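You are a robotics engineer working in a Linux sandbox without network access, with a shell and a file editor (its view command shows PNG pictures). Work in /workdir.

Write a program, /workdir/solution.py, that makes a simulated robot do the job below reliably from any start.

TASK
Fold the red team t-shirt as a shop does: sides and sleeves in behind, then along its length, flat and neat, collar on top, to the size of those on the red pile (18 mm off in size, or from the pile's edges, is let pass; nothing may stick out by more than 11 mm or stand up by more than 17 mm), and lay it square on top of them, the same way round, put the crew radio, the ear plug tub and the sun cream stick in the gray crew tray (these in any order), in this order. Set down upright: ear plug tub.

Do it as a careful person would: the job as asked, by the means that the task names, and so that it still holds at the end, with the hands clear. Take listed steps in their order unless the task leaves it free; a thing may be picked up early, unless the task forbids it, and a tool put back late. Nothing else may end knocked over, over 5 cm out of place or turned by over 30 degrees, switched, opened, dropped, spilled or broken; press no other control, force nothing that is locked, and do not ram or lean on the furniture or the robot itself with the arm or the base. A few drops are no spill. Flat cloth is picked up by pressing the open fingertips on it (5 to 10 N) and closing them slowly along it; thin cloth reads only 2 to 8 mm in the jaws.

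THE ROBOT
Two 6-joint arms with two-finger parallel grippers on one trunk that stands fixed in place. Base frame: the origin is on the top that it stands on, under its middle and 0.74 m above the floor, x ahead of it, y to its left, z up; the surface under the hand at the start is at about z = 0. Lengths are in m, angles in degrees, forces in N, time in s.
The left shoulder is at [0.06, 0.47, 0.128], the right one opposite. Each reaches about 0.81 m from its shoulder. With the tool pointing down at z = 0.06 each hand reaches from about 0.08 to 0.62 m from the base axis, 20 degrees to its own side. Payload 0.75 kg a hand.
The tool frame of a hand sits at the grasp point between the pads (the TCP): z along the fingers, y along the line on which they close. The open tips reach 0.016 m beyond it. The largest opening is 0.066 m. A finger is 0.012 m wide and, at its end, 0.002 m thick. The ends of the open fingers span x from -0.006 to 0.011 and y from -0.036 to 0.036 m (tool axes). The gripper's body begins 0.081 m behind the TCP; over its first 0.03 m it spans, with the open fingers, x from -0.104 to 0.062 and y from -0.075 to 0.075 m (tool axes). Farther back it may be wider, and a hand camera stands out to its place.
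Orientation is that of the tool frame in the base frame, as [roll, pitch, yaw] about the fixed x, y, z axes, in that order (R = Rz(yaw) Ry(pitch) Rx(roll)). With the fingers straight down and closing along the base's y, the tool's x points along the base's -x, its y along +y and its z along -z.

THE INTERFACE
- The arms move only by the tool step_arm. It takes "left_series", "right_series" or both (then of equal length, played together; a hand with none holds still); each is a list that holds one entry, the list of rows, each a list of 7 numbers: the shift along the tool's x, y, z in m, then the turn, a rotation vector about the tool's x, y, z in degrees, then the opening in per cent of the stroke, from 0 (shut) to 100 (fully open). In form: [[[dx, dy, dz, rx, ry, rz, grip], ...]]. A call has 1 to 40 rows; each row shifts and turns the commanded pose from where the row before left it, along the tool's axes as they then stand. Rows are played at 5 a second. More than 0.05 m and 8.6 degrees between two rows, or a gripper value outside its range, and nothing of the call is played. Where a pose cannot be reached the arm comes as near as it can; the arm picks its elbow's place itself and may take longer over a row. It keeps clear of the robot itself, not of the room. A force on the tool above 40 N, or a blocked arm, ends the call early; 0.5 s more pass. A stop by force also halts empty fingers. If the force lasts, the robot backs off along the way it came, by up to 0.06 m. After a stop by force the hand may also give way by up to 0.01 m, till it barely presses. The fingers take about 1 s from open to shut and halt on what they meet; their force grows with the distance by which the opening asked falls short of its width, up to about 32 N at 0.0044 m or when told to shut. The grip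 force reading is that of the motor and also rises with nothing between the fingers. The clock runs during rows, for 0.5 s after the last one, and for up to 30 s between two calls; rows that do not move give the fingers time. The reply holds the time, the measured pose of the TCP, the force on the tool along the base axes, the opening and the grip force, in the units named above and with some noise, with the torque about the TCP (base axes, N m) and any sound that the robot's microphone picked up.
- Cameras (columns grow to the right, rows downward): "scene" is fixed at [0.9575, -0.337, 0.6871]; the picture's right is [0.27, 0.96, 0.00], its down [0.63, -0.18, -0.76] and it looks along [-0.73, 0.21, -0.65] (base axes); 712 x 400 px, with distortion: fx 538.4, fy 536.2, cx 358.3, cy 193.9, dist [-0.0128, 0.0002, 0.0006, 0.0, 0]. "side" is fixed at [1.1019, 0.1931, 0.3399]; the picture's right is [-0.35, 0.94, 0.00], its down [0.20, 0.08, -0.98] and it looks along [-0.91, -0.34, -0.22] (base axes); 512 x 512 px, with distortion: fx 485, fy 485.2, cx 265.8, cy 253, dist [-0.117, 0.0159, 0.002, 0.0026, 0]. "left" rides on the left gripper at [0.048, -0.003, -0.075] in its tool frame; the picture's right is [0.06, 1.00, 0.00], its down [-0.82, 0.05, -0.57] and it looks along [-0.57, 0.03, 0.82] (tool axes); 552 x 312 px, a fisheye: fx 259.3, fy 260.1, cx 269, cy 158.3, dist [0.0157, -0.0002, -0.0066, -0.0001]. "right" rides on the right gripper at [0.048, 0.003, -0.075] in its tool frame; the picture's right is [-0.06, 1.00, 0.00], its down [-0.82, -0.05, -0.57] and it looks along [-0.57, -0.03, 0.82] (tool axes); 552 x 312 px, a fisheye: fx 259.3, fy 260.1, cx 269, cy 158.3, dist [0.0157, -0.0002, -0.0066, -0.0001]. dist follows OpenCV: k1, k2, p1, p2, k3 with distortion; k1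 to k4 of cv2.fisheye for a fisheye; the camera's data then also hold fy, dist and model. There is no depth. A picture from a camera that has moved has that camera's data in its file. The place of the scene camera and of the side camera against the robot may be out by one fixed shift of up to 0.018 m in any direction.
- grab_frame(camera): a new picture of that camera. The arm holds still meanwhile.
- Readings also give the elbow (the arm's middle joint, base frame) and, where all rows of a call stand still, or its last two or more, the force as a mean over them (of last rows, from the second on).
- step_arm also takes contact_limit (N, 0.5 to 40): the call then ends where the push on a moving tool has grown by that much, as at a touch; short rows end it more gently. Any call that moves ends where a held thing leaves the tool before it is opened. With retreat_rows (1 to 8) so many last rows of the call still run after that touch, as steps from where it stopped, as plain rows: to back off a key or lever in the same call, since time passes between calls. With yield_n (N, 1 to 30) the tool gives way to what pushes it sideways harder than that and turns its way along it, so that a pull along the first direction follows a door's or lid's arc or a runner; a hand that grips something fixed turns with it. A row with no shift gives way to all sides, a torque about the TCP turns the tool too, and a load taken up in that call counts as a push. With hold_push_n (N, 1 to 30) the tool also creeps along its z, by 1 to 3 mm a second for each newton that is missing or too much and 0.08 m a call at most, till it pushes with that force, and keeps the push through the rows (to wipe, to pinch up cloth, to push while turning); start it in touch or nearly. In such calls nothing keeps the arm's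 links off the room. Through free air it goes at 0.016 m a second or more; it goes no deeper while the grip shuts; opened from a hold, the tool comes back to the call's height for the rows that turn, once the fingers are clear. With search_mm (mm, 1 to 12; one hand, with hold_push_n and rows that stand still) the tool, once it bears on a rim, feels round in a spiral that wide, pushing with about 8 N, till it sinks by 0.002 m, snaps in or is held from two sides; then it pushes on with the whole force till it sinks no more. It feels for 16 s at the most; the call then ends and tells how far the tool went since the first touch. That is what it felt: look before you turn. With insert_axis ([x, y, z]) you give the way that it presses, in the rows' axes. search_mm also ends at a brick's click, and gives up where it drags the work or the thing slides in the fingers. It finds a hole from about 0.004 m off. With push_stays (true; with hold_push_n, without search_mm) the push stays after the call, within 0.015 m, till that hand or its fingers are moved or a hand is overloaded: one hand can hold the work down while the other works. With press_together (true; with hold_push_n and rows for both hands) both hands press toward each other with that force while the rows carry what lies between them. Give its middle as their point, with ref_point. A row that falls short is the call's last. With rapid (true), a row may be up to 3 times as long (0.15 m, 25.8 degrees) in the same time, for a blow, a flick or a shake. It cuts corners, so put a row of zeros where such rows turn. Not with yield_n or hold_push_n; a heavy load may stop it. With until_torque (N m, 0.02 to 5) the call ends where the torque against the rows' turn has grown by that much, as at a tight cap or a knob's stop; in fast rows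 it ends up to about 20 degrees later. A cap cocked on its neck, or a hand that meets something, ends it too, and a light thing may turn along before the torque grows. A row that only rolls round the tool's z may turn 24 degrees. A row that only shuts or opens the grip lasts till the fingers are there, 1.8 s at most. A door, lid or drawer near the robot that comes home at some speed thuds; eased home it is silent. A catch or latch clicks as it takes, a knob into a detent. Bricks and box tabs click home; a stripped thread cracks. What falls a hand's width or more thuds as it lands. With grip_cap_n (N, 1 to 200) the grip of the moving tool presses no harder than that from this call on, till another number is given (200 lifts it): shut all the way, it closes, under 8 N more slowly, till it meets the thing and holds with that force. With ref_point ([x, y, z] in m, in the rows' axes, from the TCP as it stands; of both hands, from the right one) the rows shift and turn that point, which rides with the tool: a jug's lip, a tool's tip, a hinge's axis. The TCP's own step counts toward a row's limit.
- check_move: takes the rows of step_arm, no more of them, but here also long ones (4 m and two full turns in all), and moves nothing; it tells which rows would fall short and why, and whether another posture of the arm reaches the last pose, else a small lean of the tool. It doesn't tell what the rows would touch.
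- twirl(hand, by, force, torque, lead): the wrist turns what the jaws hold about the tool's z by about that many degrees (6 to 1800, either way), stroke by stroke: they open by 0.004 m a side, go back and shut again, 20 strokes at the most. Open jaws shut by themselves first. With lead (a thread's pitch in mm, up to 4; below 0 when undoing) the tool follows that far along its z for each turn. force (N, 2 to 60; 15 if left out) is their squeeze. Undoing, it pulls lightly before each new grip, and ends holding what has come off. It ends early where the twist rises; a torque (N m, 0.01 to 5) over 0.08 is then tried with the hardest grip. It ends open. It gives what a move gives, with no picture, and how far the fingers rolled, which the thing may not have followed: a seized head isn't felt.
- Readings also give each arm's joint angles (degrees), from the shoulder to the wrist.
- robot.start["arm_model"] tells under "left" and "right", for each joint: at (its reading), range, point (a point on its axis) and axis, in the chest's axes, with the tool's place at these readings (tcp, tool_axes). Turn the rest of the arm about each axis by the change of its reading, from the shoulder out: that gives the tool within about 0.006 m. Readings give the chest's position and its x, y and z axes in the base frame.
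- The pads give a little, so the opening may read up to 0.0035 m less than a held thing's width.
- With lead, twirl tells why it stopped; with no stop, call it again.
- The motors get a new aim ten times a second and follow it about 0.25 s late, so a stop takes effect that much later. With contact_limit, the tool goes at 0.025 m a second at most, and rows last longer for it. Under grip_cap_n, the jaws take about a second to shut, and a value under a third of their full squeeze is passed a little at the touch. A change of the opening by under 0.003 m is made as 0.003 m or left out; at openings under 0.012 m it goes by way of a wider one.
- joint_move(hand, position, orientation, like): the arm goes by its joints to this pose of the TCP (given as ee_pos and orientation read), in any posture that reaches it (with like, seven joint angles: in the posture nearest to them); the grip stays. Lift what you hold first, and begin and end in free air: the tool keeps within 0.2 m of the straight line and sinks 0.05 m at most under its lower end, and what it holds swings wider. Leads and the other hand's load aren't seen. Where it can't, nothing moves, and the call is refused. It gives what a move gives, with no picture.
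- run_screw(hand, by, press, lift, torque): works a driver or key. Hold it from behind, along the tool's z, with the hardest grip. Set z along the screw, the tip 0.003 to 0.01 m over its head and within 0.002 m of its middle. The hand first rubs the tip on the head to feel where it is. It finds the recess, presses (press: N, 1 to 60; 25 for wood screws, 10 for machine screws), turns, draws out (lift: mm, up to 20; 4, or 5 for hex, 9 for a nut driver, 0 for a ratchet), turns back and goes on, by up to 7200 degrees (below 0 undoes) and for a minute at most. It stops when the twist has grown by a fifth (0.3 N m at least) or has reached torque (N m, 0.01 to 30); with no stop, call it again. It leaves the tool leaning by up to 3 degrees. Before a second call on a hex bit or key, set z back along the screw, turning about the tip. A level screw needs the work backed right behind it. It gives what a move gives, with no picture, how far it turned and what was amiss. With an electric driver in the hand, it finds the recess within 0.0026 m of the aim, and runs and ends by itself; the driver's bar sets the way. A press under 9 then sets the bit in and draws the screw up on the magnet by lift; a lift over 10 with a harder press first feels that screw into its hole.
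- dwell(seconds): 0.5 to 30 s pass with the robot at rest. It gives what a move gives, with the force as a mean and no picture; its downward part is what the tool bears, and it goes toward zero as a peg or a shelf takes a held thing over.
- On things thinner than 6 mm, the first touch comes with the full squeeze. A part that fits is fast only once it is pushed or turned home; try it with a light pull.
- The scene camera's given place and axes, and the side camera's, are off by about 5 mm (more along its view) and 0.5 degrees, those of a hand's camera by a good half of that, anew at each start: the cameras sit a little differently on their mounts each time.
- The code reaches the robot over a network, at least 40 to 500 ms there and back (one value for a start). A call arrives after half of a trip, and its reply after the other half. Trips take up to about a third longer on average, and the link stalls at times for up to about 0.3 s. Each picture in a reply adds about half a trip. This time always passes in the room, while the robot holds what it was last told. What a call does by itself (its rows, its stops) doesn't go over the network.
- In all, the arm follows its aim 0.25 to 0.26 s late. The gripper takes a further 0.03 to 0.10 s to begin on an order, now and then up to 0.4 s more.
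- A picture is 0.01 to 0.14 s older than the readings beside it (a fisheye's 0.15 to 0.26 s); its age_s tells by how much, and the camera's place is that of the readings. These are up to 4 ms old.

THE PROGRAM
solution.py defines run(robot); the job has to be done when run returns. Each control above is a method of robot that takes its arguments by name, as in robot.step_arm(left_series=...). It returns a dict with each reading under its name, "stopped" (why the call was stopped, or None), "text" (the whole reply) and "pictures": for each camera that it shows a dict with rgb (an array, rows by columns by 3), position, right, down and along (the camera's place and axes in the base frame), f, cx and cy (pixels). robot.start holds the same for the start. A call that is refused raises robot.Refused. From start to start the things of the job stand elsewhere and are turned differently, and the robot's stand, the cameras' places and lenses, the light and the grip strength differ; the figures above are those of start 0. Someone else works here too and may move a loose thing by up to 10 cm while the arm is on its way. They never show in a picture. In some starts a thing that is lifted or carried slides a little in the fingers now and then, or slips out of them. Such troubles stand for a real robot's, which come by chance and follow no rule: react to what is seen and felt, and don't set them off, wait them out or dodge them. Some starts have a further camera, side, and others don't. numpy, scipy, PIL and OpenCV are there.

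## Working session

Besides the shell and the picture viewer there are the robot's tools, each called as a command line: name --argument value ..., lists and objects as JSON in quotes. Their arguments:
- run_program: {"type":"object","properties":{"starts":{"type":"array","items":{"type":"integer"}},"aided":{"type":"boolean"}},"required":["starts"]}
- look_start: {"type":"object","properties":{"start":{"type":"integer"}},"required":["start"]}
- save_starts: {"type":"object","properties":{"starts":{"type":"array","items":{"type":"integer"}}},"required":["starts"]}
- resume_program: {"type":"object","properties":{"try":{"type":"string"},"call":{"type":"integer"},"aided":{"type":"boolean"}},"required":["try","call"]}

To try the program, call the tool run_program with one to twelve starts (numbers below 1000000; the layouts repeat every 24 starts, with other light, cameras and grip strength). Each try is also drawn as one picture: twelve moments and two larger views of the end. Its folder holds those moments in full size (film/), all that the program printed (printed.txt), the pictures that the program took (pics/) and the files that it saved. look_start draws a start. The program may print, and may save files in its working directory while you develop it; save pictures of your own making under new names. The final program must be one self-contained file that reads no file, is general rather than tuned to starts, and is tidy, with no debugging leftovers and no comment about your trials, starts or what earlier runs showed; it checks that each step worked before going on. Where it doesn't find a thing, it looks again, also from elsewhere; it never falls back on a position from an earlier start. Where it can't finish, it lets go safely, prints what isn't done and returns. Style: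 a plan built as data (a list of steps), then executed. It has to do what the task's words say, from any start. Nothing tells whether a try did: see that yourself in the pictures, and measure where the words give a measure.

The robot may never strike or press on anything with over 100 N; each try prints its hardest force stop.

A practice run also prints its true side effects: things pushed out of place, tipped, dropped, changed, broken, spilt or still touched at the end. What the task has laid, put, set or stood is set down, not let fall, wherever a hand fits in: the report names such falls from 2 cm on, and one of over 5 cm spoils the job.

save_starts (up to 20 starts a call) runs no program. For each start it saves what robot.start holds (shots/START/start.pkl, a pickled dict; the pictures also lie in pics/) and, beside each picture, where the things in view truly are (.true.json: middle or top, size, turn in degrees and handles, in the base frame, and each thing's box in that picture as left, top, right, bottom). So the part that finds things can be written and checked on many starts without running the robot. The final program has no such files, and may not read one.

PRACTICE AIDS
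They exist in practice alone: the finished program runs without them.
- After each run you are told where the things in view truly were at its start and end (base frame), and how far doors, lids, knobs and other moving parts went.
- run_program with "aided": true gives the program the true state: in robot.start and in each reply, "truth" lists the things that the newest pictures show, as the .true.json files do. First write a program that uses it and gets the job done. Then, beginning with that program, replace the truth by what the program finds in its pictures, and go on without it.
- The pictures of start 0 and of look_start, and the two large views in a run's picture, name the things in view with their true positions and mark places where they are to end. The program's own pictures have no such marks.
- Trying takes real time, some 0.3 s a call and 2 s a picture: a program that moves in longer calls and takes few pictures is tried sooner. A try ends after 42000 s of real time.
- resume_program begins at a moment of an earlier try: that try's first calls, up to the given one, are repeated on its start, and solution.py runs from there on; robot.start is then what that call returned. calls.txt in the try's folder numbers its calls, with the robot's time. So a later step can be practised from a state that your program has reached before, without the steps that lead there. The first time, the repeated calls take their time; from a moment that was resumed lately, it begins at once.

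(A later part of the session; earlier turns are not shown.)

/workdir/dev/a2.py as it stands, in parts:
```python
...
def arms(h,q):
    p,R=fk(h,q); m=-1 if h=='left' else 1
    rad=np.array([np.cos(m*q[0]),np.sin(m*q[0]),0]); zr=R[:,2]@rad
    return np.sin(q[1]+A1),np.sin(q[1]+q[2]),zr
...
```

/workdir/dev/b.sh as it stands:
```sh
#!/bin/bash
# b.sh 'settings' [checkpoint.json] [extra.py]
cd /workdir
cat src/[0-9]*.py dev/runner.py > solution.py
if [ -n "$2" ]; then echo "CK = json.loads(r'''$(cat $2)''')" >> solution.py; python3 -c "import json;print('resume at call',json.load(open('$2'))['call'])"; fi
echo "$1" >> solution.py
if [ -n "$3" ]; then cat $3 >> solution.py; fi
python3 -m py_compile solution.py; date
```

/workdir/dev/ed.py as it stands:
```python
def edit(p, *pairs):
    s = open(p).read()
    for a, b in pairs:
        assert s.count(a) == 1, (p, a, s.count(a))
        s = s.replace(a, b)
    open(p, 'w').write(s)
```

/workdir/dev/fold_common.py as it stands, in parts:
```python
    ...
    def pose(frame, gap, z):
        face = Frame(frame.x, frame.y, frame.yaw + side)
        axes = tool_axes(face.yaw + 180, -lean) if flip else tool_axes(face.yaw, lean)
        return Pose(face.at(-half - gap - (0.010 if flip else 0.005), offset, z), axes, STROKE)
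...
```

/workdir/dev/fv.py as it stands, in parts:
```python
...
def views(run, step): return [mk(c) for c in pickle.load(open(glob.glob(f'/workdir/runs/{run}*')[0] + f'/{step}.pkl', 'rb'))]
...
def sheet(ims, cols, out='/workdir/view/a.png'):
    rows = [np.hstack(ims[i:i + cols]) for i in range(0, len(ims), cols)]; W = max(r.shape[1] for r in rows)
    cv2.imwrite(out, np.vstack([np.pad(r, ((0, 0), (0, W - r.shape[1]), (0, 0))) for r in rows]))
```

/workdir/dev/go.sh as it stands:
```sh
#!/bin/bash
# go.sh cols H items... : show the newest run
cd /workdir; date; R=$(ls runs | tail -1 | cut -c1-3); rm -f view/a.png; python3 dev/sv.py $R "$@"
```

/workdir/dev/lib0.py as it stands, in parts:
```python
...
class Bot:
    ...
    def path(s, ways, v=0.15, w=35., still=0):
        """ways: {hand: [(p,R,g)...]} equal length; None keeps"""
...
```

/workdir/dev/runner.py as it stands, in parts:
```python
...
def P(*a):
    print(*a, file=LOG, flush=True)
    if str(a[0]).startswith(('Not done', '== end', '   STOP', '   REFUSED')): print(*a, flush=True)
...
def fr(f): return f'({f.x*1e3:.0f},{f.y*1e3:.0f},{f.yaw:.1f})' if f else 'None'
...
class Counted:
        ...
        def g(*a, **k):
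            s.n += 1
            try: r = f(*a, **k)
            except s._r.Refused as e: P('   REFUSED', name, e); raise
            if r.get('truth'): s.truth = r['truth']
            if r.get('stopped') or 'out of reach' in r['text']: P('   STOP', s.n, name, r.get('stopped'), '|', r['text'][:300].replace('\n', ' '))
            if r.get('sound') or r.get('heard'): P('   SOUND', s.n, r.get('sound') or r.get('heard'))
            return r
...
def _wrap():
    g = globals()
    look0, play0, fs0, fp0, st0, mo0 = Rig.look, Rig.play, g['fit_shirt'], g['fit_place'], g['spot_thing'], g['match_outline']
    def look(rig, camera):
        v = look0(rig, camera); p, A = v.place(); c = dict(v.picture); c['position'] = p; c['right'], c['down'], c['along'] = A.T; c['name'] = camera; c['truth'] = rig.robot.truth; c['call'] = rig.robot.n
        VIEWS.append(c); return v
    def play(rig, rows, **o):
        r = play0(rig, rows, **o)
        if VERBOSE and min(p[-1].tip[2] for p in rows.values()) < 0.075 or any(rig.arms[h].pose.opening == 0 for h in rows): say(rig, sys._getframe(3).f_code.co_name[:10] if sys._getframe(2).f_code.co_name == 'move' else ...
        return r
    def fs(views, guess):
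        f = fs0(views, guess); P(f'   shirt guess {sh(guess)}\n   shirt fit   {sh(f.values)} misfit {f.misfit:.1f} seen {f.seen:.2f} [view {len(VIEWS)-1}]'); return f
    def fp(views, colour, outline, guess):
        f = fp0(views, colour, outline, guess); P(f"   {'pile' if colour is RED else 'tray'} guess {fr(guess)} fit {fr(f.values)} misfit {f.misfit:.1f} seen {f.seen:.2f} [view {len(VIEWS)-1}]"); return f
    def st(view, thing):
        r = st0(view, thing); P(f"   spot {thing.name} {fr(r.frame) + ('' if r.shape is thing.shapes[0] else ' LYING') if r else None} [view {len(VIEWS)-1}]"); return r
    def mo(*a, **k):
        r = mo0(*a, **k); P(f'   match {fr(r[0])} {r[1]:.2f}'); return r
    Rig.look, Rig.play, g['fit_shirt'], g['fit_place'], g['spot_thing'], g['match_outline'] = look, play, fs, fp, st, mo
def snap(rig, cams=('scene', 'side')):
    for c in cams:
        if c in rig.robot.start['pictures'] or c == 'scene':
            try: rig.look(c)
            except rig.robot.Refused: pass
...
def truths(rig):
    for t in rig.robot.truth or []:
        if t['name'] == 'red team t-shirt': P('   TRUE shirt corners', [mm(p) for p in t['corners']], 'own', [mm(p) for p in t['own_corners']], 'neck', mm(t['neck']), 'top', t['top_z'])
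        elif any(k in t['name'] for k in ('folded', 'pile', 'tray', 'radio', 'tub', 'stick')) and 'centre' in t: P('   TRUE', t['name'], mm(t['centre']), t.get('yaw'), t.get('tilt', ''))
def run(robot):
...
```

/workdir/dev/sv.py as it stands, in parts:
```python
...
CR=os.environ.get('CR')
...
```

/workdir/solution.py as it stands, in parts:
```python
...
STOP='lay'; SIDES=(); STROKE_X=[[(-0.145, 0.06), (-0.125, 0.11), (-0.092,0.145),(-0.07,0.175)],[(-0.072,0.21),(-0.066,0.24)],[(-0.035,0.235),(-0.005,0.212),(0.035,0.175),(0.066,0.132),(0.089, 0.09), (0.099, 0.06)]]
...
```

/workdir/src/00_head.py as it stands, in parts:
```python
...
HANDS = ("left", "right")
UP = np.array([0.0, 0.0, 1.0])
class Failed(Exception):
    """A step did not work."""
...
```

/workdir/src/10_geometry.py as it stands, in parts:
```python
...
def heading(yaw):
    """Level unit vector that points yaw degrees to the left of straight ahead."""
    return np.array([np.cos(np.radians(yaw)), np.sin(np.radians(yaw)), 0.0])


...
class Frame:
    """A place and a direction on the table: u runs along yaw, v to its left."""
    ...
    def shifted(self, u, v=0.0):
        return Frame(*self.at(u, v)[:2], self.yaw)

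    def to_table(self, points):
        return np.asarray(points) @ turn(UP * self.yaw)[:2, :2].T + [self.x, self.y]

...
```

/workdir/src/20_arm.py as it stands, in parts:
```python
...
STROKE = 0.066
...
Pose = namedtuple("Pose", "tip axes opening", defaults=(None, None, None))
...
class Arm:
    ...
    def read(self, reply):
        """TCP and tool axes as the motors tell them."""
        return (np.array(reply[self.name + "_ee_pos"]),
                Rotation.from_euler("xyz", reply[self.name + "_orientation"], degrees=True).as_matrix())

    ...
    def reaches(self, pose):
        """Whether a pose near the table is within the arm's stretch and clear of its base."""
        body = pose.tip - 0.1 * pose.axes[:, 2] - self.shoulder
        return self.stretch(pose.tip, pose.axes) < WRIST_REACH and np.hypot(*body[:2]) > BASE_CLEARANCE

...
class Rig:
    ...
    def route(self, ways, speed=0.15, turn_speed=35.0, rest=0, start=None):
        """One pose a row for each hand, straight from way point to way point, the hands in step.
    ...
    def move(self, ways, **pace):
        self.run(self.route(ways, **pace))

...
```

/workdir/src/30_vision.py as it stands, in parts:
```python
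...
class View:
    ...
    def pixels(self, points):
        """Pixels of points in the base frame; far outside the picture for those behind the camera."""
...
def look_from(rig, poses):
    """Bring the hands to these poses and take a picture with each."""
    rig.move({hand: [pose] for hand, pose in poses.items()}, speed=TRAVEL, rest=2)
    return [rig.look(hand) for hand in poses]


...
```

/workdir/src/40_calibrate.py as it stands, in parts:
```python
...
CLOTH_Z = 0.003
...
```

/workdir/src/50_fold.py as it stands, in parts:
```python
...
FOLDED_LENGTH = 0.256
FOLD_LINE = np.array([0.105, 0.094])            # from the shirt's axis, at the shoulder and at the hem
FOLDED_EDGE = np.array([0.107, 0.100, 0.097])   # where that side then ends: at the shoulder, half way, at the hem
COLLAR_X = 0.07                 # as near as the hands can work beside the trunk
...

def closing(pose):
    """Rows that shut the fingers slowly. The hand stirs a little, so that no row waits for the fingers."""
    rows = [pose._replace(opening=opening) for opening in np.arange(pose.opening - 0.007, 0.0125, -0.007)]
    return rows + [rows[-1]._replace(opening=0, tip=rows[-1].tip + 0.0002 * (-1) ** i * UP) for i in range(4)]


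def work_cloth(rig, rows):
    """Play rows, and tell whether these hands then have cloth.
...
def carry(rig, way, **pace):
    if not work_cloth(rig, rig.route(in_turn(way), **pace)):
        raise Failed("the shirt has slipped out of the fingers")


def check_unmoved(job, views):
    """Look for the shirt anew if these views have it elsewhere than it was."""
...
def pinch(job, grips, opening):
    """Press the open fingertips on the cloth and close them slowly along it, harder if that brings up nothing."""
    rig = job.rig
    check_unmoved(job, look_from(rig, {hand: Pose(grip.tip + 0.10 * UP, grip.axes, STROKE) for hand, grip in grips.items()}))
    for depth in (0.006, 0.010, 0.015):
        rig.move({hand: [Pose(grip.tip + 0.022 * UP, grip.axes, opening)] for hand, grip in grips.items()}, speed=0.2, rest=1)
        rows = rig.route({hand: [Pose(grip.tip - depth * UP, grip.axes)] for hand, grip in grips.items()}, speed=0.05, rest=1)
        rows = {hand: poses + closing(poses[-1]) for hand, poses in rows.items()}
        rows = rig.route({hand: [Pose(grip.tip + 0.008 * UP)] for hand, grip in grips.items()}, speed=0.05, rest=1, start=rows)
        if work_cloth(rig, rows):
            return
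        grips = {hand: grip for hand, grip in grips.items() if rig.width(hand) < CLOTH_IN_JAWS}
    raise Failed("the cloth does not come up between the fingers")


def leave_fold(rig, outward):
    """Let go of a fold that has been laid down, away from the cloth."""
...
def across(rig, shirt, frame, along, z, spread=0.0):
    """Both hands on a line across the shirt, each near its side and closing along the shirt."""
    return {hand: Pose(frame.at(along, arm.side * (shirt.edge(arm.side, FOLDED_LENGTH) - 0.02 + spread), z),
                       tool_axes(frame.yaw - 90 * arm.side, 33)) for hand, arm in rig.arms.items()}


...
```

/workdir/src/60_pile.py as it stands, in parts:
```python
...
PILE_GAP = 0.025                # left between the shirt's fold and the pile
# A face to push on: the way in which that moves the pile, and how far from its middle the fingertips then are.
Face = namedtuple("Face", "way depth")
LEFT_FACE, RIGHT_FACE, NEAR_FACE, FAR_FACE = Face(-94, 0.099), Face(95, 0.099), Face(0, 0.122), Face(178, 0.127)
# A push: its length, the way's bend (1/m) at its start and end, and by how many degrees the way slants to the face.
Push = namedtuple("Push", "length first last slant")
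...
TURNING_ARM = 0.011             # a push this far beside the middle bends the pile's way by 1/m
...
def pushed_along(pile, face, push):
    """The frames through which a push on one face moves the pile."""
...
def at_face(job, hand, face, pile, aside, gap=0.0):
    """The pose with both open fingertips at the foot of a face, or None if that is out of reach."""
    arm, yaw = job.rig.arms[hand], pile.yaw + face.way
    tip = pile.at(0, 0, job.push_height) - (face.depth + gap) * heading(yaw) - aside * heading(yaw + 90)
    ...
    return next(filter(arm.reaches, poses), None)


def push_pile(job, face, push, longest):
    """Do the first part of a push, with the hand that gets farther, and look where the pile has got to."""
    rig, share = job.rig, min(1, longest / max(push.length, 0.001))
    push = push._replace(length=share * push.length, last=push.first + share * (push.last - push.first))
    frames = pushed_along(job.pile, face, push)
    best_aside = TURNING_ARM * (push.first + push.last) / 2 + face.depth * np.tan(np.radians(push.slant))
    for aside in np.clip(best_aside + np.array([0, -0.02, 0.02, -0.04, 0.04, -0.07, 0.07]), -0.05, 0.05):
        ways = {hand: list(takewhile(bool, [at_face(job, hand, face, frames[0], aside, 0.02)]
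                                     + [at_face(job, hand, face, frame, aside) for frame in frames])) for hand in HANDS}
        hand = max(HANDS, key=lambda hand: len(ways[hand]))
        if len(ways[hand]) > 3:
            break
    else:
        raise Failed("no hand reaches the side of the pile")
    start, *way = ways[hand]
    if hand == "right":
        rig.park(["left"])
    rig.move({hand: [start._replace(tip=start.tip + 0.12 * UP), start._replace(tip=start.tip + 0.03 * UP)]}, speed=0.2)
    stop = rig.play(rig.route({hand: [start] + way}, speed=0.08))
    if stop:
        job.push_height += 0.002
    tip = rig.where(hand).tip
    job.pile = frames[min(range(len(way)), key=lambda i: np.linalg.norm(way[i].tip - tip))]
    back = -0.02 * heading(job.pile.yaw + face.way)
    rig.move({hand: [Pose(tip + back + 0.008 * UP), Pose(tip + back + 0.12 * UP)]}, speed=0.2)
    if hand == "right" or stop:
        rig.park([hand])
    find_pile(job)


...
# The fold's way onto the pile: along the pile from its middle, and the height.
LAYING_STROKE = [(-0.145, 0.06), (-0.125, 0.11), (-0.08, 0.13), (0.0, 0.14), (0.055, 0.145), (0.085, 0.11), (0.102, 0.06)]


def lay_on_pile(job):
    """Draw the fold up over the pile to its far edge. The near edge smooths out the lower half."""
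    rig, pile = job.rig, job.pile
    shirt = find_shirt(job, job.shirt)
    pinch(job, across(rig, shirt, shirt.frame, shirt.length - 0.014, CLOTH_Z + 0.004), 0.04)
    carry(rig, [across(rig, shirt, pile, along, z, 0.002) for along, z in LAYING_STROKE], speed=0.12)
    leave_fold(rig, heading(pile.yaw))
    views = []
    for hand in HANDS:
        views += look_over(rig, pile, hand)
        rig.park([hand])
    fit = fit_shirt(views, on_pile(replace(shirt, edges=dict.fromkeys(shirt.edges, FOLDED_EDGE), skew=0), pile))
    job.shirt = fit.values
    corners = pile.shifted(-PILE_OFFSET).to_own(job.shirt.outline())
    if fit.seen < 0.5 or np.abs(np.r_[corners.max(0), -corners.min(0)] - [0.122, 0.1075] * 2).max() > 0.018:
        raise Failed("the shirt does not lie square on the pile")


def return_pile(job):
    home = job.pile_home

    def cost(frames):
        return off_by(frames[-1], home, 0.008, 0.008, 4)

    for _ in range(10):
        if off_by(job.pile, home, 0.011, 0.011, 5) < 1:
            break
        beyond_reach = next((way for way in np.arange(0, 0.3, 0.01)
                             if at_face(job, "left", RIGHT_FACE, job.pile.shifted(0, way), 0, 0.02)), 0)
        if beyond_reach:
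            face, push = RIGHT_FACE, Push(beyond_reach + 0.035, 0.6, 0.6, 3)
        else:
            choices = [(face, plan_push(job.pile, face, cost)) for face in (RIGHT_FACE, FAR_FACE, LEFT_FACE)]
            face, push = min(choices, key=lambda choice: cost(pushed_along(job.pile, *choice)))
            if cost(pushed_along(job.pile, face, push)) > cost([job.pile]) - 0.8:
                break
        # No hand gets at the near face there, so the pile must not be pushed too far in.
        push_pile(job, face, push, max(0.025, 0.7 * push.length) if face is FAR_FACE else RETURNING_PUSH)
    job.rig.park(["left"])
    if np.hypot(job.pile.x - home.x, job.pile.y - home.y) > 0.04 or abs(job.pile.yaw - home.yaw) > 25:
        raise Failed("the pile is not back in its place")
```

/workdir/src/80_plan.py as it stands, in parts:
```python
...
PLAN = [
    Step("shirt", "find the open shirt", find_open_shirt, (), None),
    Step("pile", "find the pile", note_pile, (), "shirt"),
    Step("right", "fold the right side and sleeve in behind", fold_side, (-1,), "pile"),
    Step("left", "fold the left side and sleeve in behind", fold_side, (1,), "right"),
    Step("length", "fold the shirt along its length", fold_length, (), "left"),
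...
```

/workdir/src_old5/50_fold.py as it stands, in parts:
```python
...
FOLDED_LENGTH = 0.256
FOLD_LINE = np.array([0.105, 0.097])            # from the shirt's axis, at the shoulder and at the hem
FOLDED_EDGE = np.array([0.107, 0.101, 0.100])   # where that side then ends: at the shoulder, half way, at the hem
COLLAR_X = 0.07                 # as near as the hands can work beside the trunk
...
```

View /workdir/view/a.png

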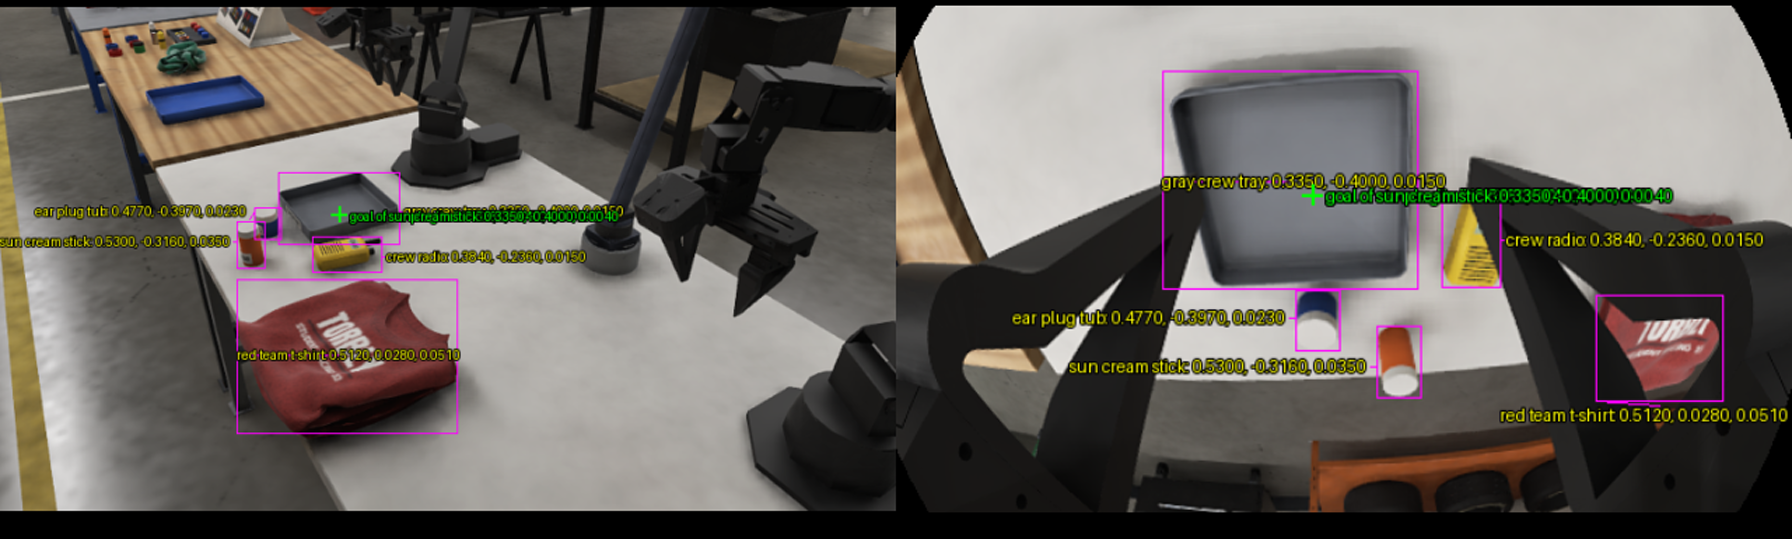

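```bash
cd /workdir; cat > /tmp/e.py <<'EOF'
exec(open('/workdir/dev/ed.py').read())
edit('/workdir/src/50_fold.py',
 ('''def closing(pose):
    """Rows that shut the fingers slowly. The hand stirs a little, so that no row waits for the fingers."""
    rows = [pose._replace(opening=opening) for opening in np.arange(pose.opening - 0.007, 0.0125, -0.007)]
    return rows + [rows[-1]._replace(opening=0, tip=rows[-1].tip + 0.0002 * (-1) ** i * UP) for i in range(4)]


''', ''),
 ('''        rig.move({hand: [Pose(grip.tip + 0.022 * UP, grip.axes, opening)] for hand, grip in grips.items()}, speed=0.2, rest=1)
        rows = rig.route({hand: [Pose(grip.tip - depth * UP, grip.axes)] for hand, grip in grips.items()}, speed=0.05, rest=1)
        rows = {hand: poses + closing(poses[-1]) for hand, poses in rows.items()}
        rows = rig.route({hand: [Pose(grip.tip + 0.008 * UP)] for hand, grip in grips.items()}, speed=0.05, rest=1, start=rows)
        if work_cloth(rig, rows):
            return
''', '''        rows = rig.route(raised(0.022), speed=0.2, rest=2)
        rig.run(rig.route(raised(-depth), speed=0.05, start=rows))
        rig.run({hand: [rig.arms[hand].pose._replace(opening=narrower) for narrower in np.arange(opening - 0.007, 0.0125, -0.007)]
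                 for hand in grips})
        # The hands stir a little as they shut, so that no row waits for the fingers.
        shut = {hand: [Pose(grip.tip - (depth + 0.0002 * (-1) ** i) * UP, grip.axes, 0) for i in range(4)] for hand, grip in grips.items()}
        if work_cloth(rig, rig.route(raised(0.008, 0), speed=0.05, rest=1, start=shut)):
            return
'''),
 ('''    rig = job.rig
    check_unmoved(job, look_from(rig, {hand: Pose(grip.tip + 0.10 * UP, grip.axes, STROKE) for hand, grip in grips.items()}))
''', '''    rig = job.rig

    def raised(z, opening=opening):
        return {hand: [Pose(grip.tip + z * UP, grip.axes, opening)] for hand, grip in grips.items()}

    check_unmoved(job, look_from(rig, {hand: way[0] for hand, way in raised(0.1, STROKE).items()}))
'''))
edit('/workdir/src/60_pile.py',
 ('''# A face to push on: the way in which that moves the pile, and how far from its middle the fingertips then are.
Face = namedtuple("Face", "way depth")
LEFT_FACE, RIGHT_FACE, NEAR_FACE, FAR_FACE = Face(-94, 0.099), Face(95, 0.099), Face(0, 0.122), Face(178, 0.127)
''', '''# A face to push on: the way in which that moves the pile, how far from its middle the fingertips then are,
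# and how far before it they come down.
Face = namedtuple("Face", "way depth gap")
LEFT_FACE, RIGHT_FACE = Face(-94, 0.099, 0.02), Face(95, 0.099, 0.02)
NEAR_FACE, FAR_FACE = Face(0, 0.122, 0.02), Face(178, 0.127, 0.03)
'''),
 ('''def push_pile(job, face, push, longest):
    """Do the first part of a push, with the hand that gets farther, and look where the pile has got to."""
    rig, share = job.rig, min(1, longest / max(push.length, 0.001))
    push = push._replace(length=share * push.length, last=push.first + share * (push.last - push.first))
    frames = pushed_along(job.pile, face, push)
    best_aside = TURNING_ARM * (push.first + push.last) / 2 + face.depth * np.tan(np.radians(push.slant))
    for aside in np.clip(best_aside + np.array([0, -0.02, 0.02, -0.04, 0.04, -0.07, 0.07]), -0.05, 0.05):
        ways = {hand: list(takewhile(bool, [at_face(job, hand, face, frames[0], aside, 0.02)]
                                     + [at_face(job, hand, face, frame, aside) for frame in frames])) for hand in HANDS}
        hand = max(HANDS, key=lambda hand: len(ways[hand]))
        if len(ways[hand]) > 3:
            break
    else:
        raise Failed("no hand reaches the side of the pile")
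    start, *way = ways[hand]
''', '''def pushing_way(job, face, push):
    """The hand that gets farther with a push and its poses, from just before the face on. None if neither reaches."""
    frames = pushed_along(job.pile, face, push)
    best_aside = TURNING_ARM * (push.first + push.last) / 2 + face.depth * np.tan(np.radians(push.slant))
    for aside in np.clip(best_aside + np.array([0, -0.02, 0.02, -0.04, 0.04, -0.07, 0.07]), -0.05, 0.05):
        ways = {hand: list(takewhile(bool, [at_face(job, hand, face, frames[0], aside, face.gap)]
                                     + [at_face(job, hand, face, frame, aside) for frame in frames])) for hand in HANDS}
        hand = max(HANDS, key=lambda hand: len(ways[hand]))
        if len(ways[hand]) > 3:
            return hand, ways[hand]
    return None


def push_pile(job, face, push, longest):
    """Do the first part of a push and look where the pile has got to."""
    rig, share = job.rig, min(1, longest / max(push.length, 0.001))
    push = push._replace(length=share * push.length, last=push.first + share * (push.last - push.first))
    frames, found = pushed_along(job.pile, face, push), pushing_way(job, face, push)
    if not found:
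        raise Failed("no hand reaches the side of the pile")
    hand, (start, *way) = found
'''),
 ('''if at_face(job, "left", RIGHT_FACE, job.pile.shifted(0, way), 0, 0.02)), 0)''', '''if at_face(job, "left", RIGHT_FACE, job.pile.shifted(0, way), 0, RIGHT_FACE.gap)), 0)'''),
 ('''            face, push = min(choices, key=lambda choice: cost(pushed_along(job.pile, *choice)))
''', '''            face, push = min((choice for choice in choices if pushing_way(job, *choice)), default=(RIGHT_FACE, Push(0, 0, 0, 0)),
                             key=lambda choice: cost(pushed_along(job.pile, *choice)))
'''),
 ('''LAYING_STROKE = [(-0.145, 0.06), (-0.125, 0.11), (-0.08, 0.13), (0.0, 0.14), (0.055, 0.145), (0.085, 0.11), (0.102, 0.06)]
''', '''# It climbs steeply enough not to shove the pile's top shirt along, yet leans enough to keep the side folds shut.
LAYING_STROKE = [(-0.145, 0.06), (-0.125, 0.11), (-0.06, 0.175), (-0.035, 0.226), (-0.003, 0.212), (0.036, 0.175),
                 (0.067, 0.132), (0.09, 0.09), (0.101, 0.06)]
'''),
 ("for along, z in LAYING_STROKE], speed=0.12)", "for along, z in LAYING_STROKE], speed=0.145)"))
edit('/workdir/dev/runner.py', ("    look0, play0,", """    pp0 = g['push_pile']
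    def pp(job, face, push, longest):
        P(f'   PUSH way {face.way} len {min(longest, push.length)*1e3:.0f}/{push.length*1e3:.0f} bend {push.first:.1f} {push.last:.1f} slant {push.slant:.1f} from {fr(job.pile)}'); pp0(job, face, push, longest); P('      -> pile', fr(job.pile))
    g['push_pile'] = pp
    look0, play0,"""))
EOF
python3 /tmp/e.py; python3 dev/dry.py 2>&1 | grep -v "^    " | cut -c1-250 | grep -v "pkg([0-9.,]*); $"; dev/b.sh "STOP='return'; SIDES=('lay',)" runs/056_start146/ck_fetch.json
```

```text
resume at call 122
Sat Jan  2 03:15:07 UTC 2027
```

resume_program --try "056_start146" --call 122 --aided true

```text
start 146: the program ran to its end; ended at 256 s after 27 calls; force stops 0; side effects: te pile was pushed out of place; picture: runs/061_start146/film.png
truly, at the start (base frame, m): red team t-shirt middle [0.321, 0.0, 0.002], its own corners (two of the hem, then the upper outer ends) [[0.581, -0.182, 0.002], [0.581, 0.182, 0.003], [0.194, 0.274, 0.003], [0.194, -0.274, 0.003]], the middle of its top edge [0.097, 0.0, 0.002], 100% lying open; crew radio middle [0.384, -0.236, 0.015], turned 80.0 degrees; gray crew tray top [0.335, -0.4, 0.004], turned 90.0 degrees; ear plug tub middle [0.477, -0.397, 0.023], turned 66.0 degrees; sun cream stick middle [0.53, -0.316, 0.035], turned 85.0 degrees; folded team t-shirt middle [0.406, 0.4, 0.031], turned 89.0 degrees; folded team t-shirt middle [0.409, 0.398, 0.01], turned 87.0 degrees; gray crew tray middle [0.335, -0.4, 0.015], turned 90.0 degrees
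truly, at the end (base frame, m): red team t-shirt middle [0.245, 0.021, 0.014], its own corners (two of the hem, then the upper outer ends) [[0.285, -0.036, 0.002], [0.274, 0.06, 0.001], [0.188, 0.003, 0.007], [0.212, 0.045, 0.016]], the middle of its top edge [0.118, 0.018, 0.002], 29% lying open; crew radio middle [0.384, -0.236, 0.015], turned 80.0 degrees; gray crew tray top [0.335, -0.4, 0.004], turned 90.0 degrees; ear plug tub middle [0.477, -0.397, 0.023], turned 66.0 degrees; sun cream stick middle [0.53, -0.316, 0.035], turned 85.0 degrees; gray crew tray middle [0.335, -0.4, 0.015], turned 90.0 degrees
   STOP 131 step_arm stopped in row 3 (left hand): the held thing left the tool; the commanded pose is now the measured one | time_s: 231.7 left_ee_pos: [0.3195, 0.1167, 0.0223] left_orientation: [178.7, 34.2, 89.7] left_ft_force: [1.0, -0.2, 3.1] left_mean force: [-3.2, 3.13, 16.3] left_wrist_torque: [-0.08, 0.19, -0.03] left_width: 0.0197 left_grip_force: 0.0 left_joint angles: [43.3, 16.0, 0.0, 119.2, 52.8, 29.8, -90.1]
Not done: lay the shirt square on the pile (the move ended early: stopped in row 3 (left hand): the held thing left the tool; the commanded pose is now the measured one)
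== end t=255 real=195 call=149
```

```bash
cd /workdir; python3 dev/ev.py; D=runs/$(ls runs | tail -1); grep  "TRUE \(shirt\|folded\)\|PUSH\|-> pile\|STOP\|==" $D/log.txt | cut -c1-200; CR=0.09 B=0.3,0.66,-0.13,0.16 dev/go.sh 3 300 lay:-2,-1,-4,-6,-5 return:-3
```

```text
##### 061_start146 real 195 home None
 lay@122 (94,20,0.6) len 242 skew 1 -1:[113, 113, 106] 1:[113, 113, 106] misfit 1.3 seen 0.99 w   top 0.04
     ! STOP 131 step_arm stopped in row 3 (left hand): the held thing left the tool; the commanded pose is now the me
     ! Not done: lay the shirt square on the pile (the move ended early: stopped in row 3 (left hand): the held thing
== lay t=219 real=1 call=122
   STOP 131 step_arm stopped in row 3 (left hand): the held thing left the tool; the commanded pose is now the measured one | time_s: 231.7 left_ee_pos: [0.3195, 0.1167, 0.0223] left_orientation: [178
   TRUE shirt corners [[330, 129, 10], [130, 128, 10], [140, -98, 1], [338, -82, 13]] own [[285, -36, 2], [274, 60, 1], [188, 3, 7], [212, 45, 16]] neck [118, 18, 2] top 0.04
== end t=255 real=195 call=149
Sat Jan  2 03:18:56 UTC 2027
```

View /workdir/view/a.png

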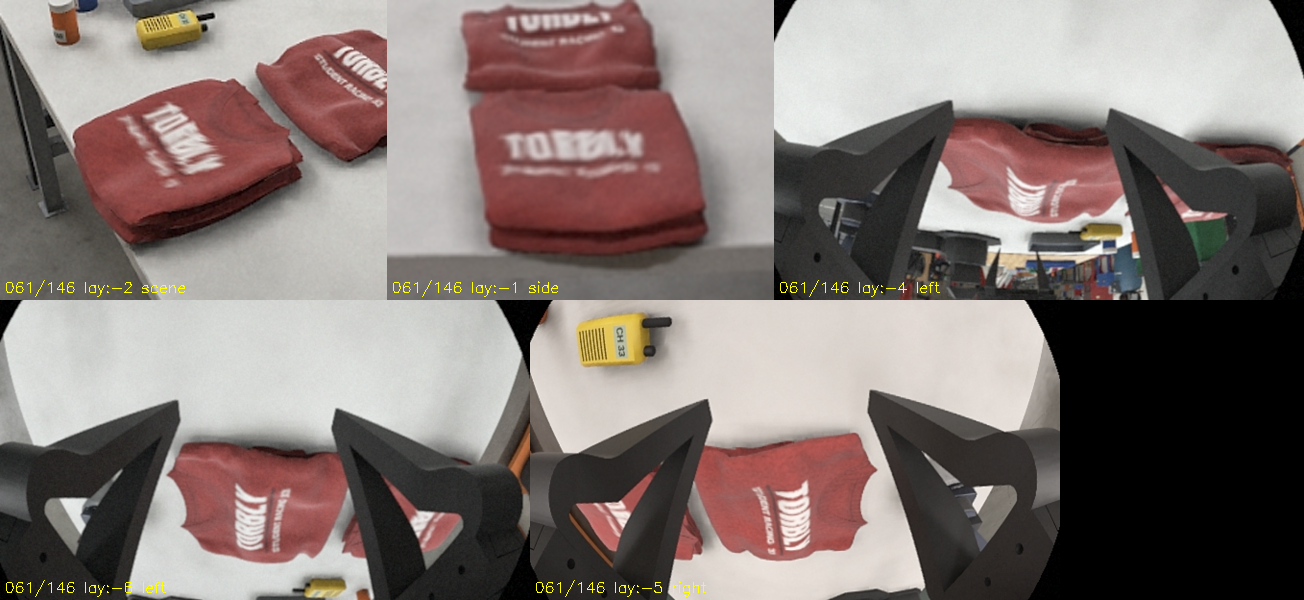

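```bash
cd /workdir; cp src_old5/50_fold.py src/50_fold.py; cat > /tmp/e.py <<'EOF'
exec(open('/workdir/dev/ed.py').read())
edit('/workdir/src/50_fold.py',
 ("FOLD_LINE = np.array([0.105, 0.097])", "FOLD_LINE = np.array([0.105, 0.094])"),
 ("np.array([0.107, 0.101, 0.100])", "np.array([0.107, 0.100, 0.097])"))
EOF
python3 /tmp/e.py; dev/b.sh "STOP='return'; SIDES=('lay',)" runs/056_start146/ck_fetch.json
```

```text
resume at call 122
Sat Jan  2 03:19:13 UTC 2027
```

resume_program --try "056_start146" --call 122 --aided true

```text
start 146: the program ran to its end; ended at 398 s after 83 calls; force stops 0; side effects: none; picture: runs/062_start146/film.png
truly, at the start (base frame, m): red team t-shirt middle [0.321, 0.0, 0.002], its own corners (two of the hem, then the upper outer ends) [[0.581, -0.182, 0.002], [0.581, 0.182, 0.003], [0.194, 0.274, 0.003], [0.194, -0.274, 0.003]], the middle of its top edge [0.097, 0.0, 0.002], 100% lying open; crew radio middle [0.384, -0.236, 0.015], turned 80.0 degrees; gray crew tray top [0.335, -0.4, 0.004], turned 90.0 degrees; ear plug tub middle [0.477, -0.397, 0.023], turned 66.0 degrees; sun cream stick middle [0.53, -0.316, 0.035], turned 85.0 degrees; folded team t-shirt middle [0.406, 0.4, 0.031], turned 89.0 degrees; folded team t-shirt middle [0.409, 0.398, 0.01], turned 87.0 degrees; gray crew tray middle [0.335, -0.4, 0.015], turned 90.0 degrees
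truly, at the end (base frame, m): red team t-shirt middle [0.423, 0.403, 0.049], its own corners (two of the hem, then the upper outer ends) [[0.313, 0.328, 0.032], [0.302, 0.441, 0.033], [0.366, 0.385, 0.052], [0.383, 0.419, 0.047]], the middle of its top edge [0.31, 0.386, 0.034], 30% lying open; crew radio middle [0.384, -0.236, 0.015], turned 80.0 degrees; gray crew tray top [0.335, -0.4, 0.004], turned 90.0 degrees; ear plug tub middle [0.477, -0.397, 0.023], turned 66.0 degrees; sun cream stick middle [0.53, -0.316, 0.035], turned 85.0 degrees; gray crew tray middle [0.335, -0.4, 0.015], turned 90.0 degrees; folded team t-shirt middle [0.389, 0.395, 0.01], turned 93.0 degrees; folded team t-shirt middle [0.444, 0.396, 0.031], turned 93.0 degrees
== end t=398 real=1247 call=205
```

```bash
cd /workdir; python3 dev/ev.py; D=runs/$(ls runs | tail -1); grep  "TRUE \(shirt\|folded\)\|PUSH\|-> pile\|STOP\|==" $D/log.txt | cut -c1-200; CR=0.09 B=0.3,0.66,-0.13,0.16 dev/go.sh 3 300 lay:-2,-1,-4,-6,-5 return:-3
```

```text
##### 062_start146 real 1247 home None
 lay@122 (362,23,3.4) len 250 skew 4 -1:[112, 120, 92] 1:[120, 103, 100] misfit 2.2 seen 0.68 w 6.2/6.7  top 0.069
 return@156 (272,397,3.3) len 263 skew 1 -1:[102, 117, 99] 1:[106, 108, 103] misfit 1.2 seen 0.75 w  pushes 8 top 0.068
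     true piles [([389, 395, 10], 93.0), ([444, 396, 31], 93.0)]
   on pile (return): corners [[76, 121], [-132, 117], [-129, -109], [95, -95]] own [[-134, -61], [-139, 52], [-78, -7], [-60, 26]] z [32, 33, 52, 47] neck [-134, -3]
== lay t=219 real=1 call=122
   TRUE shirt corners [[613, 134, 45], [403, 141, 39], [392, -79, 31], [612, -82, 62]] own [[394, -37, 31], [396, 74, 34], [448, 13, 52], [473, 46, 47]] neck [392, 23, 32] top 0.069
== return t=275 real=229 call=156
   PUSH way 95 len 190/255 bend 0.6 0.6 slant 3.0 from (494,25,0.7)
      -> pile (481,138,1.4)
   PUSH way 95 len 125/125 bend 0.6 0.6 slant 3.0 from (481,138,1.4)
      -> pile (480,170,-0.1)
   PUSH way 95 len 95/95 bend 0.6 0.6 slant 3.0 from (480,170,-0.1)
      -> pile (478,204,-1.8)
   PUSH way 95 len 55/55 bend 0.6 0.6 slant 3.0 from (478,204,-1.8)
      -> pile (480,272,-8.1)
   PUSH way 95 len 146/146 bend 4.0 -0.3 slant 7.0 from (480,272,-8.1)
      -> pile (461,432,8.9)
   PUSH way 178 len 41/59 bend 0.3 -4.0 slant 7.0 from (461,432,8.9)
      -> pile (408,420,8.3)
   PUSH way -94 len 23/23 bend -4.0 -4.0 slant -1.2 from (408,420,8.3)
      -> pile (407,407,4.3)
   PUSH way -94 len 9/9 bend -4.0 -4.0 slant 2.5 from (407,407,4.3)
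      -> pile (408,404,3.3)
   TRUE shirt corners [[514, 521, 34], [306, 506, 44], [321, 280, 24], [544, 306, 57]] own [[313, 328, 32], [302, 441, 33], [366, 385, 52], [383, 419, 47]] neck [310, 386, 34] top 0.068
   TRUE folded team t-shirt [389, 395, 10] 93.0 0
   TRUE folded team t-shirt [444, 396, 31] 93.0 0
== end t=398 real=1247 call=205
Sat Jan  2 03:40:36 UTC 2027
```

View /workdir/view/a.png

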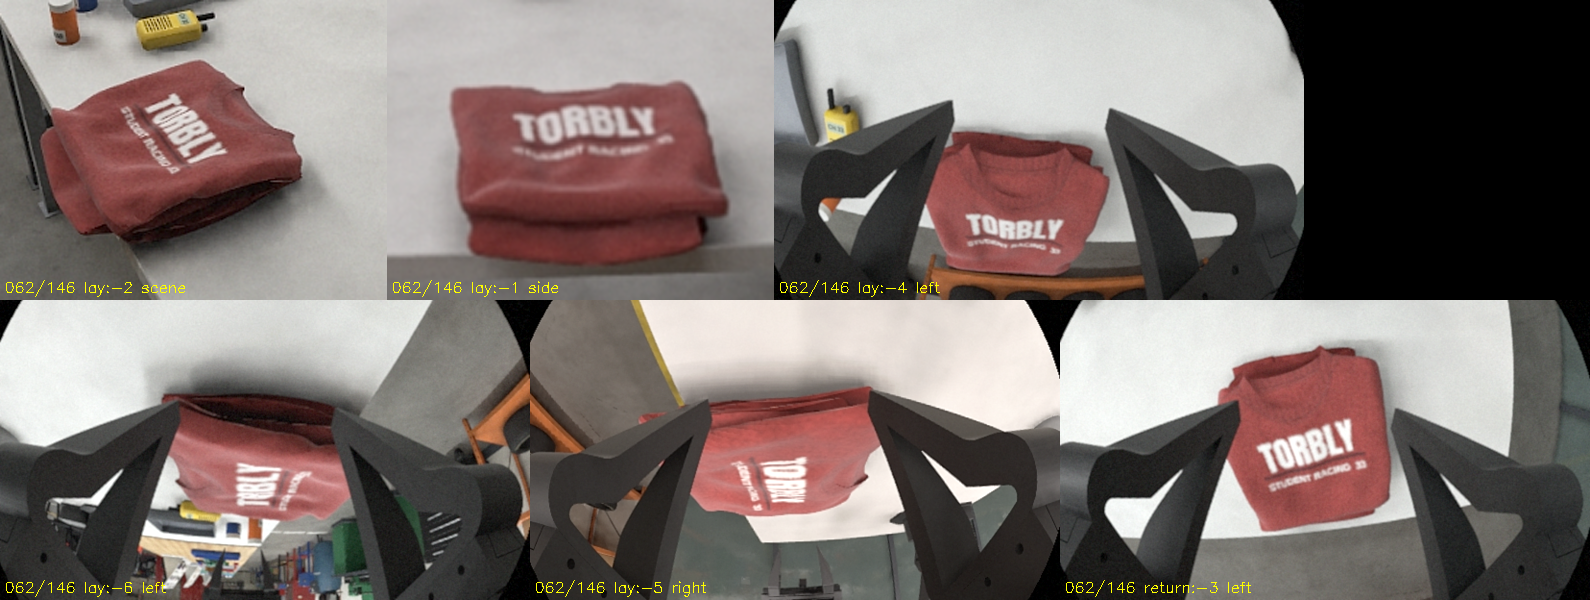

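```bash
cd /workdir; sed -n '/== return/,$p' runs/062_start146/log.txt | grep "push_pile\|PUSH" | cut -c1-120; cat > /tmp/o.py <<'EOF'
import sys; sys.path.insert(0,'/workdir/dev')
exec(open('/workdir/dev/fv.py').read())
def top(v, f, z=0.045, S=0.19, n=380):
    u = np.linspace(S, -S, n); U, V = np.meshgrid(u, u, indexing='ij')
    P = np.dstack([f.to_table(np.stack([U, V], -1)), np.full((n, n), z)])
    px = v.pixels(P).astype(np.float32)
    im = cv2.remap(v.picture['rgb'], px[..., 0], px[..., 1], cv2.INTER_CUBIC)[:, :, ::-1].copy()
    im = np.clip(255*(im/255.)**0.75,0,255).astype(np.uint8)
    k = n / (2 * S); c = np.array([(-.1075, -.122), (.1075, -.122), (.1075, .122), (-.1075, .122)]) * k + n / 2
    cv2.polylines(im, [np.round(c).astype(np.int32)], True, (0, 255, 255), 1); return im
if __name__ == '__main__':
    V = views('062', 'return'); F = [(481,138,1.4),(480,170,-0.1),(478,204,-1.8),(480,272,-8.1),(461,432,8.9),(408,420,8.3),(407,407,4.3),(408,404,3.3)]
    sheet([top(v, Frame(x/1e3, y/1e3, a).shifted(-.005), 0.035) for v, (x, y, a) in zip(V, F)], 4)
EOF
cp /tmp/o.py dev/top.py; python3 dev/top.py
```

```text
   PUSH way 95 len 190/255 bend 0.6 0.6 slant 3.0 from (494,25,0.7)
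   push_pile #158 t=281.5 r [514, -93, 41] e[-3, -1, 2] F[1, 0, 2] w65.9
   push_pile #159 t=285.5 r [511, 34, 15] e[9, -8, 6] F[-10, -11, 4] w65.9
   PUSH way 95 len 125/125 bend 0.6 0.6 slant 3.0 from (481,138,1.4)
   push_pile #165 t=300.2 r [505, 23, 37] e[-1, 3, -2] F[-10, -8, 0] w65.9
   push_pile #166 t=302.2 r [503, 63, 13] e[3, -2, 4] F[1, 0, 4] w65.6
   PUSH way 95 len 95/95 bend 0.6 0.6 slant 3.0 from (480,170,-0.1)
   push_pile #172 t=316.8 r [480, 49, 41] e[-2, -1, 2] F[0, 1, 2] w65.9
   push_pile #173 t=319.1 r [478, 96, 7] e[1, -3, -2] F[-10, -10, 4] w65.9
   PUSH way 95 len 55/55 bend 0.6 0.6 slant 3.0 from (478,204,-1.8)
   push_pile #178 t=332.5 l [457, 84, 40] e[1, 1, 1] F[-3, 2, 3] w65.6
   push_pile #179 t=336.1 l [448, 156, 6] e[-3, -2, -3] F[11, -13, -2] w65.6
   PUSH way 95 len 146/146 bend 4.0 -0.3 slant 7.0 from (480,272,-8.1)
   push_pile #183 t=347.7 l [508, 153, 38] e[2, 2, -1] F[-7, 7, 1] w65.6
   push_pile #184 t=351.6 l [495, 321, 8] e[-1, -2, -1] F[10, -6, -2] w65.6
   PUSH way 178 len 41/59 bend 0.3 -4.0 slant 7.0 from (461,432,8.9)
   push_pile #188 t=361.3 l [615, 455, 40] e[-1, 2, 1] F[4, -1, 6] w65.6
   push_pile #189 t=364.9 l [548, 441, 14] e[1, 7, 5] F[-10, 2, 6] w65.6
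   PUSH way -94 len 23/23 bend -4.0 -4.0 slant -1.2 from (408,420,8.3)
   push_pile #193 t=373.5 l [440, 544, 38] e[-5, 2, -1] F[1, 1, 2] w65.6
   push_pile #194 t=377.1 l [453, 506, 9] e[-3, 10, 0] F[-8, 2, 5] w65.9
   PUSH way -94 len 9/9 bend -4.0 -4.0 slant 2.5 from (407,407,4.3)
   push_pile #198 t=386.9 l [443, 528, 39] e[-3, 2, 0] F[1, 0, 3] w65.6
   push_pile #199 t=390.4 l [447, 502, 10] e[-3, 7, 1] F[-7, 1, 4] w65.9
```

View /workdir/view/a.png

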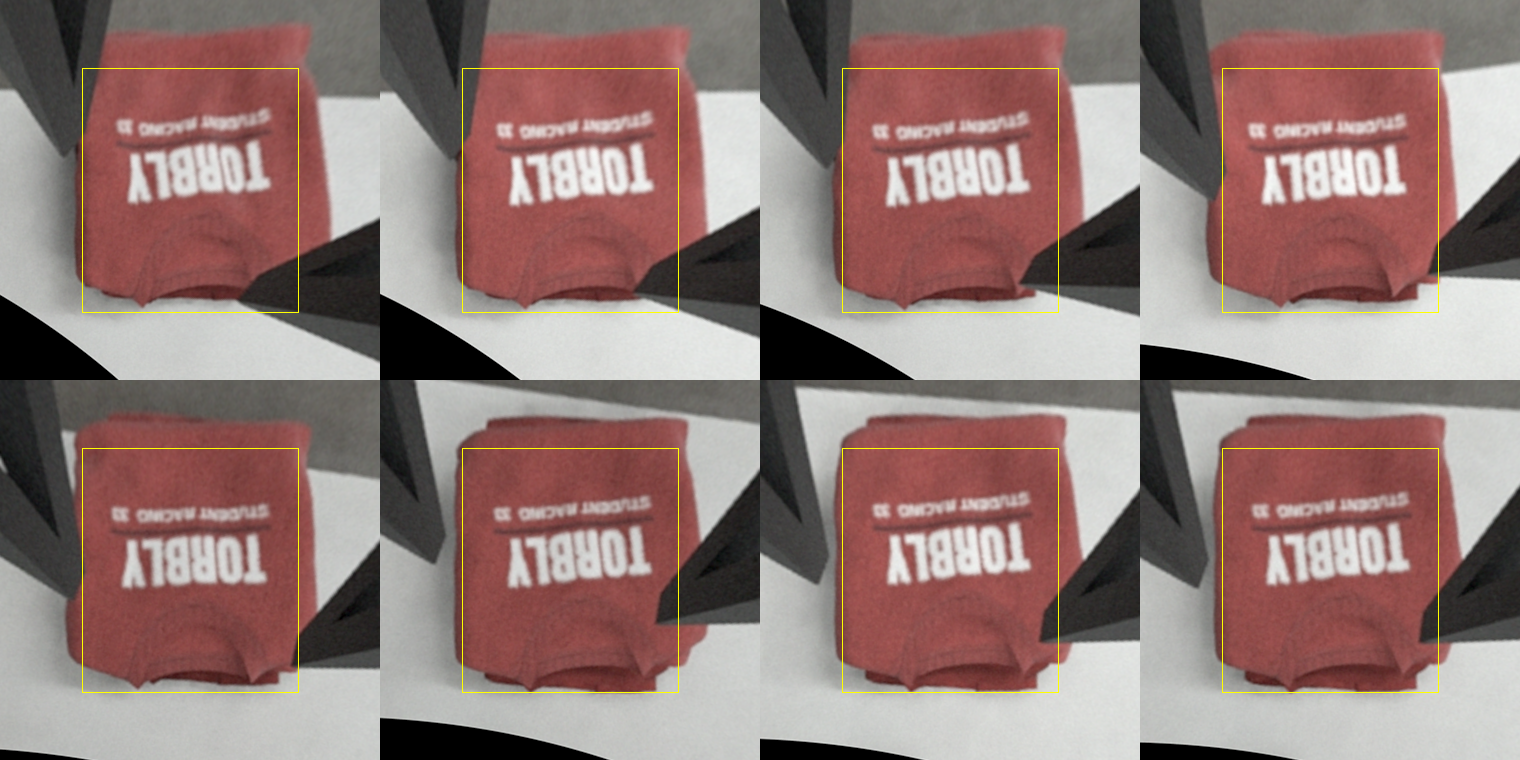

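```bash
cd /workdir; cat > dev/x_lay.py <<'EOF'
def lay_stages(job):
    rig, pile = job.rig, job.pile
    shirt = job.shirt
    g = across(rig, shirt, shirt.frame, shirt.length - 0.014, CLOTH_Z + 0.004)
    pinch(job, g, 0.04)
    VIEWS.clear()
    for part in STROKE_X:
        carry(rig, [across(rig, shirt, pile, along / 1e3, z / 1e3, 0.002) for along, z in part], speed=0.245, turn_speed=42)
        P('  at', part[-1]); snap(rig); truths(rig)
    leave_fold(rig, heading(pile.yaw))
PLAN[6] = PLAN[6]._replace(action=lay_stages)
EOF
cat > dev/xl.sh <<'EOF'
cd /workdir; D=runs/$(ls runs | tail -1); grep  "TRUE \(shirt\|folded\)\|  at\|STOP\|==\|work_cl" $D/log.txt | cut -c1-190; CR=0.12 B=0.33,0.66,-0.13,0.17 dev/go.sh 4 300 lay:0,1,-2,-1
EOF
dev/b.sh "STOP='lay'; SIDES=(); STROKE_X=[[(-152,35),(-146,58),(-136,83),(-124,108),(-108,130),(-92,150),(-76,172),(-62,210),(-50,250),(-18,235),(5,205),(28,183),(48,158),(67,132)],[(80,110),(90,90),(96,75),(101,60)]]" runs/056_start146/ck_fetch.json dev/x_lay.py
```

```text
resume at call 122
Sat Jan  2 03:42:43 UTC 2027
```

resume_program --try "056_start146" --call 122 --aided true

```text
start 146: the program ran to its end; ended at 244 s after 16 calls; force stops 0; side effects: te pile was pushed out of place; picture: runs/063_start146/film.png
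truly, at the start (base frame, m): red team t-shirt middle [0.321, 0.0, 0.002], its own corners (two of the hem, then the upper outer ends) [[0.581, -0.182, 0.002], [0.581, 0.182, 0.003], [0.194, 0.274, 0.003], [0.194, -0.274, 0.003]], the middle of its top edge [0.097, 0.0, 0.002], 100% lying open; crew radio middle [0.384, -0.236, 0.015], turned 80.0 degrees; gray crew tray top [0.335, -0.4, 0.004], turned 90.0 degrees; ear plug tub middle [0.477, -0.397, 0.023], turned 66.0 degrees; sun cream stick middle [0.53, -0.316, 0.035], turned 85.0 degrees; folded team t-shirt middle [0.406, 0.4, 0.031], turned 89.0 degrees; folded team t-shirt middle [0.409, 0.398, 0.01], turned 87.0 degrees; gray crew tray middle [0.335, -0.4, 0.015], turned 90.0 degrees
truly, at the end (base frame, m): red team t-shirt middle [0.513, 0.026, 0.051], its own corners (two of the hem, then the upper outer ends) [[0.395, -0.039, 0.051], [0.396, 0.071, 0.051], [0.454, 0.018, 0.049], [0.482, 0.045, 0.047]], the middle of its top edge [0.394, 0.024, 0.05], 30% lying open; crew radio middle [0.384, -0.236, 0.015], turned 80.0 degrees; gray crew tray top [0.335, -0.4, 0.004], turned 90.0 degrees; ear plug tub middle [0.477, -0.397, 0.023], turned 66.0 degrees; sun cream stick middle [0.53, -0.316, 0.035], turned 85.0 degrees; gray crew tray middle [0.335, -0.4, 0.015], turned 90.0 degrees
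== end t=243 real=337 call=138
```

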